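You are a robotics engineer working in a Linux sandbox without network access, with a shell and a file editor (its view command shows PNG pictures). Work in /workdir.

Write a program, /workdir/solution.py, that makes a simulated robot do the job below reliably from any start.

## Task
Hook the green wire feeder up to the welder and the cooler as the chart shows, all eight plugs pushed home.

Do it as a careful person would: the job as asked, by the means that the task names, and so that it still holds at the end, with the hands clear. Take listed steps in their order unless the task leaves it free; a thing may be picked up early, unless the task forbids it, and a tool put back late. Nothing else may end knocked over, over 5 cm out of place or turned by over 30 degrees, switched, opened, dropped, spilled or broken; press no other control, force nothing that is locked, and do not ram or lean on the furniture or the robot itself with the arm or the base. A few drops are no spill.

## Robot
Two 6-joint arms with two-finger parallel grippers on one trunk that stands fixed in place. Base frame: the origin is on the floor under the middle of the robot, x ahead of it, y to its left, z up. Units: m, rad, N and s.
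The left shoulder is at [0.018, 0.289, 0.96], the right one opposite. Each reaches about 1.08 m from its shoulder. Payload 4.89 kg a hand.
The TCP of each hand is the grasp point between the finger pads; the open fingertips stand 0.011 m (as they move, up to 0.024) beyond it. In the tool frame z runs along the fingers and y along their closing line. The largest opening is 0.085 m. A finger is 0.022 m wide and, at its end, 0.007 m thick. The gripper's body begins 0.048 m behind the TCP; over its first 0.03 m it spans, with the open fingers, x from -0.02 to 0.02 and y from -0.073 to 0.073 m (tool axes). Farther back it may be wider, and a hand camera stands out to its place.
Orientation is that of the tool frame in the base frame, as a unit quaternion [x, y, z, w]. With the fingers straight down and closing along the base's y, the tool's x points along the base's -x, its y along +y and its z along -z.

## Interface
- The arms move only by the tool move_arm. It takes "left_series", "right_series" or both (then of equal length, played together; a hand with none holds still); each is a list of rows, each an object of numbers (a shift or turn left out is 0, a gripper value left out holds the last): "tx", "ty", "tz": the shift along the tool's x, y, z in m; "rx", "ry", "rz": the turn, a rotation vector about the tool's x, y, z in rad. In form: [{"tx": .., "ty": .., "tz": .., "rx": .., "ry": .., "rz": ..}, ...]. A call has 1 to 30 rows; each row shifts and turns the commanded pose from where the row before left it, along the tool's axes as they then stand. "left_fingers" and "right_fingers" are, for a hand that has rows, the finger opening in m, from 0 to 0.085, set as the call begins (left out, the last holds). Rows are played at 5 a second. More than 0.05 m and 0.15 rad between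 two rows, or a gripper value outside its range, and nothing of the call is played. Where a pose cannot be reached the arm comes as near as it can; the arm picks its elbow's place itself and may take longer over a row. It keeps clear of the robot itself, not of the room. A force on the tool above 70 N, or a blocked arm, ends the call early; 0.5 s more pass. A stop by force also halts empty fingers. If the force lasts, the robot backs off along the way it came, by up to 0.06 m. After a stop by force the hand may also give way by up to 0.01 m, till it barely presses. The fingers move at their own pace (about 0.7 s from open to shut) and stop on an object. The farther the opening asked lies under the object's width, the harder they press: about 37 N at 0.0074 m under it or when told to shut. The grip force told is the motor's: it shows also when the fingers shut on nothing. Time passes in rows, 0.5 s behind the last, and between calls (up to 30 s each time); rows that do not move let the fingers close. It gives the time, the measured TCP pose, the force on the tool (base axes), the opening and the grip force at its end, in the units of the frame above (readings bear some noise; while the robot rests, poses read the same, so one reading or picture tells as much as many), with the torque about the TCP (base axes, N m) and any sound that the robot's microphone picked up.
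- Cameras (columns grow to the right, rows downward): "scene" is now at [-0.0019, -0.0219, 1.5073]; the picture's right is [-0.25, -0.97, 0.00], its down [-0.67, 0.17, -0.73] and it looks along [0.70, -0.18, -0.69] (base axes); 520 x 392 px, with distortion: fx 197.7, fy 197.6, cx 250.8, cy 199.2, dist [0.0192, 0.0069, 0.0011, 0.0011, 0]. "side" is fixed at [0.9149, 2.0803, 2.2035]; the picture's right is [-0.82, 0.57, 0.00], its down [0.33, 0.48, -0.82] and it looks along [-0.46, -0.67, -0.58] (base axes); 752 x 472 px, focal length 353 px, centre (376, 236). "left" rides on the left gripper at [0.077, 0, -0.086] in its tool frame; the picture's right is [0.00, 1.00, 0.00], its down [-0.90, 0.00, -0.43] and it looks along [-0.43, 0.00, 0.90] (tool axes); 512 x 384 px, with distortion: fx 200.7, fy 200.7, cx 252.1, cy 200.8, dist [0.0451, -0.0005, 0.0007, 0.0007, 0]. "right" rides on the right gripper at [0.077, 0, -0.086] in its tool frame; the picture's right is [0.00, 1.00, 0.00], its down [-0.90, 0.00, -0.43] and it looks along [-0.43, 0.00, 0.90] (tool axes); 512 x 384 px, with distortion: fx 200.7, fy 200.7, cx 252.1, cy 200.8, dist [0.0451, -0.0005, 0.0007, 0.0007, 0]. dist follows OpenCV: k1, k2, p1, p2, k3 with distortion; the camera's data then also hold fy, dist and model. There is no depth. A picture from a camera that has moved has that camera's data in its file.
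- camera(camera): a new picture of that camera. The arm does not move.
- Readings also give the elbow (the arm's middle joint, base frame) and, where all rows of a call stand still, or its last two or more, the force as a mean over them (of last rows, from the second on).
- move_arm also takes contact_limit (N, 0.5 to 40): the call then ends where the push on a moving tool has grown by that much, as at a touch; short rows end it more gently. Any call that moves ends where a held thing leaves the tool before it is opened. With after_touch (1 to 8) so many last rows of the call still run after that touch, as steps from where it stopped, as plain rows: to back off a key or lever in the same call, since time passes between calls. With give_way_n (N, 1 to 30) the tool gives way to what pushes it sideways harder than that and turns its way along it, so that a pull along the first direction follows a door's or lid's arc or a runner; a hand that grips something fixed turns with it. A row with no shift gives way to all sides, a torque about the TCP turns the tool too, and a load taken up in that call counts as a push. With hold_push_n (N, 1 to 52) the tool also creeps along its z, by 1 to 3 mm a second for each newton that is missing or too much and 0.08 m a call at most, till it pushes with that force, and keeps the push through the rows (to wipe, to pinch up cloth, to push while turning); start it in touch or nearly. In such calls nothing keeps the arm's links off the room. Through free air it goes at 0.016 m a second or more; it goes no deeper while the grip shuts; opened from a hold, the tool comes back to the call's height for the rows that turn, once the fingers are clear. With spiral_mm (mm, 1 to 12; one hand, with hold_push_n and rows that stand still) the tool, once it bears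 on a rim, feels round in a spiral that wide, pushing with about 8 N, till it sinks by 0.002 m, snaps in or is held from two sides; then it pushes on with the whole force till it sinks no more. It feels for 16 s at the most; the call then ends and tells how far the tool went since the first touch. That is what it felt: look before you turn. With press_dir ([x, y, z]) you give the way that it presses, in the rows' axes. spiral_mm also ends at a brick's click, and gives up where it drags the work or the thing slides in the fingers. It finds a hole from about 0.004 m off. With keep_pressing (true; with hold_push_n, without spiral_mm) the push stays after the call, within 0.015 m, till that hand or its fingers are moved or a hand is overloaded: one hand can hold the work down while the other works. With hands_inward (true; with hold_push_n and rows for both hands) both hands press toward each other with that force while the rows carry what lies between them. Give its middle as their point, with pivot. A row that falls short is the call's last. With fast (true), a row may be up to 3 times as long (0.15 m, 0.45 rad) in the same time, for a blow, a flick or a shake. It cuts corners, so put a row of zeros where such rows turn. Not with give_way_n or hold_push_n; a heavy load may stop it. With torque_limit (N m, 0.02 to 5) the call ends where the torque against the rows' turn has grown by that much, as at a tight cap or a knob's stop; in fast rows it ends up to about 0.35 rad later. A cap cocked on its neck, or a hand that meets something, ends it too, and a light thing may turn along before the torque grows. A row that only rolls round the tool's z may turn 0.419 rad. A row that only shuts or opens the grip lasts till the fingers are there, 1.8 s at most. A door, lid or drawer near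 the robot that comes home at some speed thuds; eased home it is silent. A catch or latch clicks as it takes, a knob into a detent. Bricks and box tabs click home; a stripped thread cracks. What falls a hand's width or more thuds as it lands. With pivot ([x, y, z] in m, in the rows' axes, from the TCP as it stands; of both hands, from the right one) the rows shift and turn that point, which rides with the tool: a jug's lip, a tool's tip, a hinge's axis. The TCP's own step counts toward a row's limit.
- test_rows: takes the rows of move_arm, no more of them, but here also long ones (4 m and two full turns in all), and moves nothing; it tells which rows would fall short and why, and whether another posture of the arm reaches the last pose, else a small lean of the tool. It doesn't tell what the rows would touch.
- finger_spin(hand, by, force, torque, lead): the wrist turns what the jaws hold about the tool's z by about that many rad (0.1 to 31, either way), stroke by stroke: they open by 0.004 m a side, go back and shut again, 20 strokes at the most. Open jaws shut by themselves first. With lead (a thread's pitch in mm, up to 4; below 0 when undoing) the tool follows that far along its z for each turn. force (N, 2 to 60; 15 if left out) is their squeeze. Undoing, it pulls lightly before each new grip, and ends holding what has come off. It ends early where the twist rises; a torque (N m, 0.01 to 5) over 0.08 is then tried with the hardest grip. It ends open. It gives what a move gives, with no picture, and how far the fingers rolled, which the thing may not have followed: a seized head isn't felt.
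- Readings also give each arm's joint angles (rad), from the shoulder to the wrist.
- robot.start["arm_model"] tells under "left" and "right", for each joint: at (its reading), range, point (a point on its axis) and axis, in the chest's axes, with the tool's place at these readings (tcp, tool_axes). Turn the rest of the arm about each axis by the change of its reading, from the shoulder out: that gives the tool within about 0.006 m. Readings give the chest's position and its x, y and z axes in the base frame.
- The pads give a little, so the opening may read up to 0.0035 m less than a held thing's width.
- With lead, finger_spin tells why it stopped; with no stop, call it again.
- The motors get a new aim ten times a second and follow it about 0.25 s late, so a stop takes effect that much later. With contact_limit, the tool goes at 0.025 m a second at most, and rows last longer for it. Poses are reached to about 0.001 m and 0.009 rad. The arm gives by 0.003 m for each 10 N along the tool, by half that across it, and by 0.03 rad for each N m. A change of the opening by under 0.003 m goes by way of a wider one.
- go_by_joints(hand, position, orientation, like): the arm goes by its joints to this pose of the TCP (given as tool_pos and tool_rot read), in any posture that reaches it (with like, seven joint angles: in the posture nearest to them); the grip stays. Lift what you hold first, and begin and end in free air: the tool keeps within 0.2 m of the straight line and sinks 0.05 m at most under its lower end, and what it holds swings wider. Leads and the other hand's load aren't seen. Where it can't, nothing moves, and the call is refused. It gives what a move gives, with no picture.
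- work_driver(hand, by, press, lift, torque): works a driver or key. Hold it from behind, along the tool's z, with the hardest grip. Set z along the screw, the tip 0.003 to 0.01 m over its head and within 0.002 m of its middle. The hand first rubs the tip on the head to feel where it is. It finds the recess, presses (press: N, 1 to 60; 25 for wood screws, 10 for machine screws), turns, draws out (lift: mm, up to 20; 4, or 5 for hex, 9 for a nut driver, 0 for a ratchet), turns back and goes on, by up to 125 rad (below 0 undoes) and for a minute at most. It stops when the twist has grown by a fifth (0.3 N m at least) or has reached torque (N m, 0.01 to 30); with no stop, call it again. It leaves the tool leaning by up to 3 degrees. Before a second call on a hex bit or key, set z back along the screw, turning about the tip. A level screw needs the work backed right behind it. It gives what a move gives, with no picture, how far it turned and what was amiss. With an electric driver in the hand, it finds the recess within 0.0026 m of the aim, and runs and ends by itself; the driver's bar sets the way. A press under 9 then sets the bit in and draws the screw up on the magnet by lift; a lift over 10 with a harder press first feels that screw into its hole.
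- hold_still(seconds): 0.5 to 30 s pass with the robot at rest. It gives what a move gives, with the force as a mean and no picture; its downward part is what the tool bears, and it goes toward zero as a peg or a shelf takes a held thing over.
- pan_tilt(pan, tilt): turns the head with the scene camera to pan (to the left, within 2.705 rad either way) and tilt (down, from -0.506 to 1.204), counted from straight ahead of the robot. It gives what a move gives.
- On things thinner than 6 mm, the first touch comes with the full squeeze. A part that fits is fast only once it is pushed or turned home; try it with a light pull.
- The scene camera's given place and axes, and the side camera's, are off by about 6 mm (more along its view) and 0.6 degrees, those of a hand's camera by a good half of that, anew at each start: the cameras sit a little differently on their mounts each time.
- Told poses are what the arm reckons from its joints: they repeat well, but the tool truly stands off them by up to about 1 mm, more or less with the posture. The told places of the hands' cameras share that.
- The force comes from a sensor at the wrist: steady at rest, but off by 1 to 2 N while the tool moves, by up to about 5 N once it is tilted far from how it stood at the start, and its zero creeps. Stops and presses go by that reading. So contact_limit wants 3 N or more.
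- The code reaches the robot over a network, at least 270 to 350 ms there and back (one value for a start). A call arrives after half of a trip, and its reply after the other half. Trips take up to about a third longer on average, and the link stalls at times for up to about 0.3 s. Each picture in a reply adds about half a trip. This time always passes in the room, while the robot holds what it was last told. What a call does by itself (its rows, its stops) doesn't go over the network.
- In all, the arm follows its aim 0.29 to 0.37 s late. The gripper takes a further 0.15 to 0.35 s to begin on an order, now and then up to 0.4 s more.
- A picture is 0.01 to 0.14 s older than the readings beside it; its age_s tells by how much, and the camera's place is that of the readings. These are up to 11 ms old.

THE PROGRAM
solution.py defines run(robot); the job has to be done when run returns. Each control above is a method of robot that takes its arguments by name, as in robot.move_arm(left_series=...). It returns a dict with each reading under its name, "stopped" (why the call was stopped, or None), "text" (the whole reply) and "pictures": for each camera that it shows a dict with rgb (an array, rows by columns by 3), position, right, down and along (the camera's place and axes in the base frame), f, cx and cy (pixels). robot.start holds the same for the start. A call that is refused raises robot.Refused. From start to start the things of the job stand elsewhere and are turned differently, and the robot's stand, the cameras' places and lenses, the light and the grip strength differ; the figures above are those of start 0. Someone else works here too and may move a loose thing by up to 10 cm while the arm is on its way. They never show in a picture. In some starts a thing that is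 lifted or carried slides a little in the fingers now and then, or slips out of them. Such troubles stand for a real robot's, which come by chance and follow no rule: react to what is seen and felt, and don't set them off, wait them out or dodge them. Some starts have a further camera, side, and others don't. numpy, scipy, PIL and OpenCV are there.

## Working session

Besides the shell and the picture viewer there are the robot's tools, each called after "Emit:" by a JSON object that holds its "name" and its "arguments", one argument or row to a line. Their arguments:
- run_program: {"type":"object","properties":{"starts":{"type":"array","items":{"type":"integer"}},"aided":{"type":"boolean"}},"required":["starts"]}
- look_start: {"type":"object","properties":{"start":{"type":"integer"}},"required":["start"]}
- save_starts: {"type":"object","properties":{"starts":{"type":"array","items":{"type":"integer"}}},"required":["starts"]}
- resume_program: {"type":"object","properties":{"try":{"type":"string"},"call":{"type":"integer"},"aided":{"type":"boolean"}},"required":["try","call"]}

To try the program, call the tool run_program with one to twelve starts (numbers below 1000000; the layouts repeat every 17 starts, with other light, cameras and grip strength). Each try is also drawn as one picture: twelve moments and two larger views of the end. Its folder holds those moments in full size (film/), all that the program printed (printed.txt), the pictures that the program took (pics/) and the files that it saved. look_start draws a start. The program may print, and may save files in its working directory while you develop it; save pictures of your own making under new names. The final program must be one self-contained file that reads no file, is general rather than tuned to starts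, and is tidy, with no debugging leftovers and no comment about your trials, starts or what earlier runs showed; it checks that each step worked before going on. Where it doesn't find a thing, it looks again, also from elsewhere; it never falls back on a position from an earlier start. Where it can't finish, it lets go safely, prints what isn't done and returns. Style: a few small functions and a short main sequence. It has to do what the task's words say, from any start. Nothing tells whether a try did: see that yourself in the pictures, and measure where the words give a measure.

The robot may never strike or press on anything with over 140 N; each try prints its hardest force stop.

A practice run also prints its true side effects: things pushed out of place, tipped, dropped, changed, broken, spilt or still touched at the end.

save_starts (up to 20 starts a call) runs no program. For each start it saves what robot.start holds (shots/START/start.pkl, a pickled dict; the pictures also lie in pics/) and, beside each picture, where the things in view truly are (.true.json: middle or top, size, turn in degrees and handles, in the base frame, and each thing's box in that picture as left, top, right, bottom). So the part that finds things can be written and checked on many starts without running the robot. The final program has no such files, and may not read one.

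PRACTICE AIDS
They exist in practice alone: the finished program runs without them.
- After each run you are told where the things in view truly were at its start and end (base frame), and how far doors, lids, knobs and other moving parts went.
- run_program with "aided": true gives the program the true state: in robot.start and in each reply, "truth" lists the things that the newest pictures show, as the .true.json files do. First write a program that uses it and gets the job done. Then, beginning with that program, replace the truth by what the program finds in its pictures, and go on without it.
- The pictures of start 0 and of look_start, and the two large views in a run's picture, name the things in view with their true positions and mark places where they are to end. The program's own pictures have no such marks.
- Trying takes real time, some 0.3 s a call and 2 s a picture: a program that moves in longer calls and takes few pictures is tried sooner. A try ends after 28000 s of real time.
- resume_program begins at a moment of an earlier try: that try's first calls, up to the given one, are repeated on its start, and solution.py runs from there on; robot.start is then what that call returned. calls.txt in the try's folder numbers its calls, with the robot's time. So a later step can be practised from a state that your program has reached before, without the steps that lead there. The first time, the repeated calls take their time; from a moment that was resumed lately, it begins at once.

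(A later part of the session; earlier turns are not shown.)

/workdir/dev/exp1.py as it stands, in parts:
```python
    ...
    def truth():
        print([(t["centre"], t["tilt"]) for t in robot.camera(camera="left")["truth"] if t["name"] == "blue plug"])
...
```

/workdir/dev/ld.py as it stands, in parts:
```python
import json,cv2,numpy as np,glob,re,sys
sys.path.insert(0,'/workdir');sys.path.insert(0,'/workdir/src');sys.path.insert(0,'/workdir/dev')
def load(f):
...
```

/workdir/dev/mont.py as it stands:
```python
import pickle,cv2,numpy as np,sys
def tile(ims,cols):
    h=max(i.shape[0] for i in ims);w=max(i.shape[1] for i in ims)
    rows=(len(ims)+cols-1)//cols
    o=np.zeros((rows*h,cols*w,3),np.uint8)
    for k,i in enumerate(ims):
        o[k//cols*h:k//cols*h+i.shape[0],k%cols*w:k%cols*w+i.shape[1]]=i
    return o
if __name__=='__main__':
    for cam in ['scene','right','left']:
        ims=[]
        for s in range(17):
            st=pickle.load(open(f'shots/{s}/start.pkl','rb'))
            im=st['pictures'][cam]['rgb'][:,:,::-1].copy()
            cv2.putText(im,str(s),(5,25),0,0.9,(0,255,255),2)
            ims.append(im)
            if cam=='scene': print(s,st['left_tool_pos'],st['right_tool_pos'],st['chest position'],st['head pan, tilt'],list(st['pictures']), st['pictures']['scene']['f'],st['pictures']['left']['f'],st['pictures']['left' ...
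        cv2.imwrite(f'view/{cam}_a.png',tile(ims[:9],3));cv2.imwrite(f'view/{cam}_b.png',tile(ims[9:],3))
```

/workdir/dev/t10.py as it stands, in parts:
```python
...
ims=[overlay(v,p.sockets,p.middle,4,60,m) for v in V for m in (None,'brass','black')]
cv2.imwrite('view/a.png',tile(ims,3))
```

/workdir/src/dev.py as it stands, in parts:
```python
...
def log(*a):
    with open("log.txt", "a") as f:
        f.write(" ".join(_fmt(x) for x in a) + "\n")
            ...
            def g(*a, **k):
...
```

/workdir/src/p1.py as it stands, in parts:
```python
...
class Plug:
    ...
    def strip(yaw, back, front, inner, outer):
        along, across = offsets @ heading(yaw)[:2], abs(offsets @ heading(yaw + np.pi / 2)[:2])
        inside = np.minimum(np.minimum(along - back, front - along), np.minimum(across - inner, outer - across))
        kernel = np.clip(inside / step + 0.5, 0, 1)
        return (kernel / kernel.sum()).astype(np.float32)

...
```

```bash
cd /workdir; cat > dev/sum.py <<'E'
import sys,glob,re
# one line per attempt
for d in sorted(sum((glob.glob(f'runs/{a}*') for a in sys.argv[1:]),[])):
    print('==',d); line=''
    for l in open(d+'/log.txt'):
        l=l.strip()
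        if l.startswith('JOB'):
            if line: print(line)
            m=re.match(r"JOB (\w+) \[(.*)\] (\d+) (\S+)",l); line=f"{m[1]}{m[2].count(',')+1} t{float(m[4]):.0f}"
        elif l.startswith('#') and ' pic ' in l: last=l.split()[0]
        elif l.startswith('in the way'): line+=' ROOM '+l.split()[3].split('[')[0]
        elif l.startswith('refit'):
            p=l.split(); y=re.search(r'yaw (\S+) pitch (\S+)\]',l); line+=f" {last} y{y[1]}"+(f" p{y[2]}" if abs(int(y[2]))>9 else '')+(f" fit{p[1]}/{p[2]}" if min(float(p[1]),float(p[2]))<.6 else ''); fresh=1
        elif l.startswith('grip') and 'y' in line[6:]:
            m=re.match(r'grip \((.*)\) risk (\S+)',l)
            if ' #' in line and (m[1]!='0.42, 0.0, 0.0, 0.01, 0.01' or float(m[2])>.5): line+=f" g({m[1].replace(' ','').replace('0.','.')}) r{m[2]}"
        elif l.startswith('gap'): line+=' gap%.0f'%(1e3*float(l.split()[1]))
        elif l.startswith(('touch','end')): line+=' '+l[0]+'%.0f'%float(re.search(r'\[\s*(\S+)',l)[1])
        elif l.startswith('press'): line+=' P'+l.split()[1]+('!' if 'True' in l else '-')
        elif l.startswith('pull'): line+='' if float(l.split()[-1])<1 else ' '+l
        elif l.startswith('NOTE'): line+=' '+l[5:]
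        elif l.startswith('#') and ('stopped' in l or 'heard' in l or 'short' in l):
            if 'thud' in l: line+=' THUD'
            if 'changed by as much' in l: line+=' c'
            elif 'sank' in l or ('heard: snap' in l and 'stopped' not in l): pass
            else: line+=' <'+l.split()[0]+' '+l[l.find('gap')+9:][:100]+'>'
        elif 'mount None' in l: print(l)
    print(line)
E
python dev/sum.py 010
```

```text
== runs/010_start1
blue2 t26 #20 y-1 g(.42,.0,.0,.004,.01) r0.1 gap17 c t-14 P25! e2
blue1 t80 #42 y50 g(.42,.006,.0,.01,.01) r0.1 gap16 c t-13 P25! e2
red2 t138 #62 y1 g(.72,-.008,.22,.01,.01) r1.7 c
red2 t160 #71 y-27 g(.42,.0,.22,.004,.01) r0.5 gap16 c t-15 P25- P28- P40! e3
red1 t220
red1 t225
red1 t237
red1 t248
red1 t260
black2 t271 #117 y-12 gap25 c t-16 P25! e-2
black1 t330 #137 y-48 gap23 c t-16 P25! e-1
yellow2 t377 #157 y1 gap18 c t-8 P28! e-2
yellow1 t420 #177 y-21 gap19 c t-9 P25! e1
== runs/010_start11
blue2 t24 #20 y-2 gap17 c t-13 P25! e-0
blue1 t77 #42 y10 gap15 c t-10 P28! e-0
red2 t129 #64 y-8 gap17 c t-8 P28! e1
red1 t180 #86 y21 gap16 c t-10 P28! e0
black2 t231 ROOM yellow #108 y-21 gap19
black2 t271 #123 y11 gap25 c t-14 P25! e-1
black1 t315 #143 y-32 gap23 c t-15 P25! e-0
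yellow2 t360 #163 y-3 gap19 c t-8 P25! e-1
yellow1 t408 #183 y-21 gap19 c t-6 P28! e2
== runs/010_start14
blue2 t24 ROOM red #20 y6 gap17
blue2 t65 #35 y-5 g(.42,.0,.0,.01,.004) r0.2 gap17 c t-13 P25! e2
blue1 t110 #55 y2 gap16 c t-10 P28! e-1
red2 t153 #75 y-14 g(.42,.0,.0,.01,.01) r0.6 gap17 c t-10 P28! e0
red1 t195 #95 y23 gap17 c t-10 P28! e1
black2 t238 ROOM yellow #115 y-18 gap19
black2 t272 #130 y24 gap25 c t-15 P25! e0
black1 t317 #150 y-29 gap23 c t-16 P25! e-1
yellow2 t362 #170 y-6 gap19 c t-5 P28! e2
yellow1 t400 #190 y-29 gap19 c t-10 P25! e2
== runs/010_start15
blue2 t24 #20 y4 gap17 c t-10 P28! e-1
blue1 t77 #42 y18 gap16 c t-7 P28! e1
red2 t128 ROOM yellow #64 y6 gap19
red2 t169 #79 y-5 g(.42,.0,.0,.01,.01) r1.7 gap17 c t-10 P28! e0
red1 t214 #101 y8 gap17 c t-8 P28! e2
black2 t264 #123 y2 gap25 c t-14 P25! e-0
black1 t315 #143 y-39 p-13 g(.34,.006,-.22,.004,.01) r6.9 c
black1 t334 #152 y-39 p-13 g(.34,.006,-.22,.004,.01) r6.8 c
black1 t354 #161 y-40 p-12 g(.34,.006,-.22,.004,.01) r5.7 c
black1 t375 #170 y-40 p-12 g(.34,.006,-.22,.004,.01) r5.3 c
black1 t395 #179 y-40 p-12 g(.34,.006,-.22,.004,.01) r5.3 c
black1 t415 #188 y-40 p-12 g(.34,.006,-.22,.004,.01) r4.9 c
yellow2 t434 ROOM black #197 y-39 p-14 g(.42,.006,.0,.004,.01) r3.6 c
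yellow2 t455 ROOM black #206 y-39 p-14 g(.42,.006,.0,.004,.01) r4.2 c
yellow2 t476 ROOM black #215 y-38 p-13 g(.42,.006,.0,.004,.01) r3.9 c
yellow2 t497 #224 y-11 gap19 c t-6 P28! e-0
yellow1 t538 #244 y4 g(.42,.006,.0,.01,.01) r0.0 c
yellow1 t559 #253 y6 g(.42,.006,.0,.01,.01) r0.1 c
yellow1 t579 #262 y2 g(.42,.0,.0,.01,.004) r0.3 gap19 c t-9 P25! e0
== runs/010_start3
blue2 t25 ROOM red #20 y-1 gap17
blue2 t67 #35 y20 gap17 c t-12 P25! e8
blue1 t114 #57 y20 gap16 c t-10 P28- P40- e-15
blue1 t177 #80 y15 gap16 c t-9 P28- P40- e-15
blue1 t233 #103 y13 gap16 c t-8 P28- P40- e-4
blue1 t288 #126 y10 gap16 c t-12 P25- P28- P40- e0 <#141   ['heard: pop']>
blue1 t348 #151 y10 gap16 c t-7 P28- P40- e-4
red2 t402 ROOM blue #174 y22 p-10 gap16
red2 t439 ROOM blue #189 y22 gap16
red2 t476 ROOM blue #204 y20 gap16
red2 t514 #221 y-1 gap17 c t-12 P25! e5
red1 t570 #243 y13 gap16 c t-13 P25! e4
black2 t628 #265 y15 gap25 c t-10 P28! e4
black1 t681 #285 y-31 gap23 c t-13 P25- P28- P40! e0
yellow2 t737 #309 y13 gap19 c t-5 P28! e4
yellow1 t781 #329 y-9 gap19 c t-7 P28! e-1
== runs/010_start5
blue2 t25 #20 y-7 gap17 c t-14 P25! e2
blue1 t76 #40 y11 gap16 c t-9 P28! e1
red2 t118 #60 y6 gap17 c t-8 P28! e2
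red1 t160 #80 y17 gap17 c t-8 P28! e1
black2 t204 #100 y11 gap25 c t-12 P28! e1
black1 t246 #120 y-37 gap23 c t-15 P25- P28- P40- e-2
black1 t307 #145 y-37 gap23 c t-15 P25- P28- P40- e-0
black1 t368 #170 y-37 gap23 c t-15 P25! e0
yellow2 t414 #190 y15 gap19 c t-5 P28! e1
yellow1 t454 #210 y-6 gap19 c t-9 P25! e-1
== runs/010_start8
blue2 t25 #20 y-5 gap17 c t-12 P25! e6
blue1 t80 #42 y17 gap16 c t-13 P25! e3
red2 t134 #64 y-11 gap17 c t-6 P28! e2
red1 t185 #86 y11 gap17 c t-4 P28! e2
black2 t236 ROOM yellow #108 y-9 gap19
black2 t275 #123 y34 gap25 c t-13 P28! e1
black1 t317 #143 y-30 gap23 c t-13 P25- P28- P40- e0 c
black1 t377 #168 y-32 gap23 c t-13 P25- P28- P40! e1
yellow2 t427 #192 y2 gap19 c t-8 P28! e-1
yellow1 t466 #212 y-15 gap19 c t-6 P28! e-1
== runs/010_start9
blue2 t26 #20 y-21 gap17 c t-8 P28! e1
blue1 t80 #40 y14 gap16 c t-10 P28! e0
red2 t124 #60 y23 gap17 c t-8 P28! e1
red1 t169 #80 y34 gap17 c t-9 P28! e1
black2 t216 #100 y5 gap25 c t-12 P28! e-1
black1 t260 #120 y-38 gap23 c t-14 P25- P28! e0
yellow2 t312 #142 y9 gap19 c t-9 P25! e0
yellow1 t360 #162 y-5 gap19 c t-10 P25! e-2
```

```bash
cd /workdir; cat > dev/seg.py <<'E'
import sys,re
# seg.py run from to colour : log between call numbers, with the truth of a colour
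d,a,b,c=sys.argv[1],int(sys.argv[2]),int(sys.argv[3]),sys.argv[4]
T={}
try:
    for l in open(f'runs/{d}/truth.txt'): k,r=l.split(' ',1);T[k]='; '.join(x.strip() for x in r.split(';') if any(q in x for q in c.split(',')))
except FileNotFoundError: pass
n=0;last=''
for l in open(f'runs/{d}/log.txt'):
    l=l.strip();m=re.match(r'#(\d+)',l)
    if m:n=int(m[1])
    if l.startswith('cooler['): print(l)
    if a<=n<=b:
        if ' pic ' in l:
            t=T.get(l.split()[0],'');l+=' '+(t if t!=last else '=');last=t
        if l.startswith('cand') and not any(q in l for q in c.split(',')): continue
        print(l.replace('stopped in row','').replace('the force on the tool changed by as much as was asked; the','contact').replace('the right tool went since the first touch','went').replace('the left tool went since the first touch','went')[:200])
E
python dev/seg.py 010_start5 118 135 black;  python dev/seg.py 010_start3 55 72 blue; python dev/seg.py 010_start3 130 142 blue
```

```text
cooler[0.8983 -0.0023 0.8025 yaw 1.1] feeder[0.8927 -0.2530 0.8021 yaw -0.3] welder[0.8898 -0.5223 0.8012 yaw -0.3]
#118 pic right black [0.872, -0.356, 0.802] -1 -1; black [0.797, -0.512, 0.752] -37 2
cand lift 0.0 score 0.80 share 1.00 black[0.7968 -0.5103 0.7511 yaw -37 pitch -3]
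grip (0.42, 0.0, 0.0, 0.01, 0.01) risk 0.0 plain 0.0 soft 33
#120 pic right =
refit 0.96 0.89 black[0.7966 -0.5103 0.7511 yaw -37 pitch -2]
grip (0.42, 0.0, 0.0, 0.01, 0.01) risk 0.0 plain 0.0 soft 23
gap 0.023
#127 pic right black [0.872, -0.356, 0.802] -2 0; black [0.84, -0.457, 0.8] -1 2
#128 t=276.3 right [0.8398, -0.4563, 0.817] F [-1.5 -0.5  0.9] gap 0.023  9 (right hand): contact  []
touch [-15.3  -0.2  -0.1]
#129 t=282.9 right [0.8512, -0.4565, 0.823] F [-2.   0.3  0.1] gap 0.023  8 (right hand): it sank and bears again, or is held from two sides; the com ['went: [0.0112, -0.0003, 0.0061]']
press 25 6 False [-2.   0.3  0.1]
press 28  False [-25.3   1.5   4.7]
press 40  False [-40.6   0.6   7.6]
end [-2.  -0.4  6. ]
JOB black ['welder'] 2 306.9
cooler[0.9181 0.0822 0.8031 yaw 18.6] feeder[0.8930 -0.1525 0.8033 yaw -0.0] welder[0.9192 -0.4224 0.8032 yaw -10.5]
#57 pic left blue [0.844, 0.089, 0.748] 20 0; blue [0.872, -0.053, 0.801] 0 -2
refit 0.96 1.00 blue[0.8442 0.0896 0.7475 yaw 20 pitch -6]
grip (0.42, 0.0, 0.0, 0.01, 0.01) risk 0.0 plain 0.0 soft 74
gap 0.016
#64 pic left blue [0.881, 0.035, 0.801] 18 0; blue [0.872, -0.055, 0.802] 3 0
#65 t=155.3 left [0.884, 0.0351, 0.8235] F [ 0.  -0.1 -0.6] gap 0.016  11 (left hand): contact  []
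touch [-9.9 -4.1  1. ]
press 28  False [-28.8   0.9   2.2]
press 40  False [-41.4   1.7   1.8]
end [-14.7  -4.6   0.3]
JOB blue ['cooler'] 3 177.1
cooler[0.9181 0.0822 0.8031 yaw 18.6] feeder[0.8930 -0.1525 0.8033 yaw -0.0] welder[0.9192 -0.4224 0.8032 yaw -10.5]
#133 pic left blue [0.882, 0.035, 0.801] 18 0; blue [0.873, -0.053, 0.802] 3 0
#134 t=320.6 left [0.8821, 0.0357, 0.8219] F [-1.1  0.7 -0.6] gap 0.016  11 (left hand): contact  []
touch [-11.8  -3.5  -0.6]
#135 t=325.4 left [0.8931, 0.0418, 0.8232] F [-1.  -1.6  0.4] gap 0.016  8 (left hand): it sank and bears again, or is held from two sides; the comm ['went: [0.0109, 0.0064, 0.001]']
press 25 6 False [-1.  -1.6  0.4]
press 28  False [-30.2   1.    2.3]
#138 t=330.8 left [0.8934, 0.0418, 0.8233] F [-5.7  2.2  0.4] gap 0.016  ['heard: snap']
press 40  False [-42.9   1.5   4.4]
end [0.5 3.  0.6]
#141 t=337.8 left [0.8708, 0.0329, 0.823] F [0.3 1.1 0.2] gap 0.016  ['heard: pop']
JOB blue ['cooler'] 6 348.0
```

```bash
cd /workdir; cat > dev/st1.py <<'E'
import sys,glob,re,numpy as np
rows=[]
for d in sorted(sum((glob.glob(f'runs/{a}*') for a in sys.argv[1:]),[])):
    T={}
    for l in open(d+'/truth.txt'):
        k,r=l.split(' ',1);T[k]=[(m[0],np.array(eval(m[1])),float(m[2]),float(m[3])) for m in re.findall(r'(\w+) (\[.*?\]) (\S+) ([-\d]+)',r)]
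    fin=T[max(T,key=lambda k:int(k[1:]))]
    for l in open(d+'/log.txt'):
        l=l.strip()
        if l.startswith('JOB'): c=l.split()[1];n=l.count(',')+1
        if ' pic ' in l: k=l.split()[0];hand=l.split()[2]
        if l.startswith('touch'):
            t=np.array(l[l.find('[')+1:-1].split(),float)
            P=[p for p in T[k] if p[0]==c and p[1][2]>0.78]
            S=[p for p in fin if p[0]==c and p[1][2]>0.795]
            pr=[(p,s) for p in P for s in S if 0.015<np.linalg.norm(p[1]-s[1])<0.045]
            if not pr: continue
            p,s=pr[0];a=np.radians(s[2]);pin=dict(black=16,yellow=11).get(c,15)
            L=(61+pin)/2;dd=(p[1]-s[1])*1e3
            lat=dd@[-np.sin(a),np.cos(a),0]+L*np.radians(p[2]-s[2]);ax=dd@[np.cos(a),np.sin(a),0]+pin+12
            vz=p[1][2]*1e3-801.3-L*np.radians(p[3])
            rows.append((c,n,hand[0],round(t[0]/np.cos(a)+pin,1),round(ax,1),round(lat,1),round(vz,1),p[3]))
for c in ('blue','red','black','yellow'):
  for n in (2,1):
    print(c,n,' '.join(f'{r[2]}[in{r[3]:.0f} a{r[4]:.0f} l{r[5]:.1f} z{r[6]:.1f} p{r[7]:.0f}]' for r in rows if r[:2]==(c,n)))
E
python dev/st1.py 009 010
```

```text
blue 2 r[in6 a-0 l1.2 z0.7 p0] r[in6 a1 l2.9 z-0.3 p0] r[in0 a3 l3.0 z-0.3 p0] r[in2 a2 l0.2 z0.7 p0] r[in2 a3 l3.0 z0.7 p0] r[in4 a2 l2.0 z0.7 p0] r[in3 a-4 l0.1 z0.7 p0] r[in1 a0 l1.5 z-0.3 p0] r[in3 a-3 l1.2 z-0.3 p0] r[in7 a-2 l-0.8 z-0.3 p0]
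blue 1 l[in-0 a3 l-0.1 z-0.6 p2] r[in-0 a0 l-0.3 z-1.3 p0] l[in2 a2 l0.4 z-1.0 p1] l[in5 a1 l0.4 z1.7 p0] r[in4 a2 l-0.9 z1.0 p-2] l[in8 a-2 l-0.5 z-1.0 p1] r[in6 a-2 l-0.5 z-1.3 p0] l[in2 a-2 l-0.2 z-2.3 p0] r[in6 a-1 l0.8 z-0.3 p0]
red 2 l[in2 a-0 l-1.7 z-1.0 p1] r[in9 a-2 l-1.7 z-0.3 p0] l[in-0 a0 l-3.5 z-6.0 p4] r[in8 a-2 l0.0 z0.7 p0] r[in5 a0 l-0.5 z2.4 p-1] r[in5 a1 l-0.4 z-0.6 p-1] r[in3 a-3 l-1.1 z0.7 p0] r[in7 a-2 l0.0 z-0.3 p0] r[in9 a-2 l-1.0 z1.0 p-2] r[in7 a-1 l-1.5 z-0.3 p0]
red 1 l[in7 a-0 l0.7 z-1.0 p1] l[in7 a-1 l1.3 z-0.3 p0] l[in5 a-1 l2.2 z1.7 p0] r[in5 a0 l0.9 z-1.6 p-1] l[in7 a-1 l-0.1 z-0.3 p0] l[in1 a-0 l1.9 z-1.3 p0] r[in6 a0 l1.1 z0.7 p0] l[in11 a-1 l0.6 z-0.3 p0] r[in6 a-0 l-0.1 z0.7 p0]
black 2 r[in8 a-2 l-0.5 z-0.3 p0] r[in6 a-2 l0.4 z-0.3 p0] r[in0 a3 l0.9 z-0.3 p0] r[in2 a1 l1.2 z0.7 p0] r[in1 a0 l0.6 z-0.3 p0] r[in2 a2 l2.3 z0.7 p0] r[in6 a-4 l-2.3 z0.7 p0] r[in4 a-1 l1.3 z0.7 p0] r[in3 a-1 l1.2 z-0.3 p0] r[in4 a-0 l0.5 z0.7 p0]
black 1 r[in6 a-0 l-1.0 z2.0 p1] r[in4 a-1 l-0.0 z-1.0 p1] r[in0 a2 l-2.1 z-1.3 p0] r[in1 a2 l0.7 z-1.3 p0] r[in-0 a3 l-1.0 z-0.3 p0] r[in3 a-1 l1.0 z-2.3 p0] r[in1 a1 l-0.1 z-2.6 p2] r[in1 a1 l-0.1 z-2.6 p2] r[in1 a1 l0.6 z-1.3 p0] r[in2 a1 l1.3 z-1.3 p0] r[in3 a-0 l1.5 z-0.3 p0] r[in2 a2 l0.2 z-1.3 p0]
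yellow 2 r[in4 a-1 l-1.0 z-2.3 p0] r[in5 a0 l-0.6 z0.3 p-1] r[in3 a3 l-1.7 z-1.3 p0] r[in2 a2 l-0.4 z0.7 p0] r[in6 a-2 l-0.4 z-1.3 p0] r[in5 a-0 l0.0 z0.7 p0] r[in6 a-4 l-2.0 z-0.3 p0] r[in6 a-1 l-1.6 z1.7 p0] r[in3 a2 l1.3 z-0.3 p0] r[in2 a3 l-1.0 z-0.3 p0]
yellow 1 r[in3 a3 l-1.7 z0.1 p1] r[in5 a-0 l-0.2 z-0.9 p1] r[in2 a0 l-1.4 z-1.3 p0] r[in5 a-2 l-0.5 z-0.3 p0] r[in1 a-0 l0.2 z0.7 p0] r[in2 a2 l0.7 z-0.3 p0] r[in4 a2 l0.5 z-0.3 p0] r[in2 a3 l0.7 z-1.3 p0] r[in5 a1 l-1.7 z-0.3 p0] r[in2 a4 l-0.4 z0.7 p0]
```

```bash
cd /workdir; cat > dev/vw.py <<'E'
import sys,glob,cv2,re,os
sys.path.insert(0,'/workdir/dev')
from mont import tile
# vw.py cols run:call,call ... : pictures by my call numbers
ims=[]
for a in sys.argv[2:]:
    d,ns=a.split(':')
    calls=[int(l.split()[0][1:]) for l in open(f'runs/{d}/log.txt') if ' pic ' in l]
    fs=[f for f in sorted(glob.glob(f'runs/{d}/pics/*.png')) if not os.path.basename(f).startswith('000')]
    for n in ns.split(','):
        i=len(calls)-1 if n=='e' else min(range(len(calls)),key=lambda i:abs(calls[i]-int(n)))
        im=cv2.imread(fs[i])[::-1,::-1].copy();im=(255*(im/255.)**0.8).astype('uint8')[40:]
        cv2.putText(im,f'{d} #{calls[i]}',(5,15),0,0.5,(0,255,255),1);ims.append(im)
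cv2.imwrite('view/a.png',tile(ims,int(sys.argv[1])))
E
python dev/vw.py 3 010_start1:16,38,58,62,71,97 010_start15:119,141,143; python dev/seg.py 010_start15 143 146 black,yellow;  python dev/seg.py 010_start1 62 80 red
```

```text
cooler[0.8950 0.1365 0.8024 yaw 11.5] feeder[0.8925 -0.1038 0.8017 yaw -0.3] welder[0.9279 -0.3700 0.8015 yaw -0.8]
#143 pic right black [0.871, -0.206, 0.801] -1 -1; black [0.792, -0.37, 0.757] -41 13; yellow [0.793, -0.138, 0.749] -9 0; yellow [0.824, -0.348, 0.749] 4 0
refit 0.78 0.83 black[0.7897 -0.3689 0.7565 yaw -39 pitch -13]
grip (0.34, 0.006, -0.22, 0.004, 0.01) risk 6.9 plain 21.8 soft 863
#145 t=332.3 right [0.7868, -0.369, 0.7822] F [-0.3 -0.1  1.3] gap 0.038  14 (right hand): contact []
JOB black ['welder'] 2 334.3
cooler[0.8787 0.1429 0.8010 yaw 8.4] feeder[0.8980 -0.1072 0.8004 yaw -3.0] welder[0.8851 -0.3943 0.8002 yaw -2.2]
#62 pic left red [0.958, 0.243, 0.753] 6 13; red [0.863, -0.029, 0.748] 3 0
refit 0.74 1.00 red[0.8616 -0.0289 0.7496 yaw 1 pitch 5]
grip (0.72, -0.008, 0.22, 0.01, 0.01) risk 1.7 plain 47.0 soft 1111
#64 t=158.1 left [0.8291, -0.0353, 0.7696] F [-7.5 -1.5  2.4] gap 0.038  15 (left hand): contact  []
JOB red ['feeder', 'cooler'] 1 160.4
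#67 pic left red [0.957, 0.244, 0.751] 9 5; red [0.865, -0.076, 0.751] -28 8
#69 pic left =
cand lift 0.0 score 0.80 share 0.94 red[0.8646 -0.0757 0.7532 yaw -27 pitch -3]
grip (0.42, 0.0, 0.22, 0.004, 0.01) risk 0.2 plain 9.1 soft 1203
#71 pic left =
refit 0.96 1.00 red[0.8641 -0.0753 0.7536 yaw -27 pitch -5]
grip (0.42, 0.0, 0.22, 0.004, 0.01) risk 0.5 plain 8.6 soft 1241
gap 0.016
#78 pic left red [0.96, 0.244, 0.75] 12 5; red [0.849, -0.071, 0.798] -5 4
#79 t=193.1 left [0.8507, -0.0706, 0.8142] F [-2.6  0.2 -0.8] gap 0.016  9 (left hand): contact c []
touch [-15.4   0.9   1. ]
#80 t=202.3 left [0.8606, -0.071, 0.8227] F [-3.8  0.5 -0.2] gap 0.015  8 (left hand): it sank and bears again, or is held from two sides; the comm ['went: [0.0098, -0.0004, 0.0085]']
press 25 6 False [-3.8  0.5 -0.2]
press 28  False [-25.    6.8   2.1]
```

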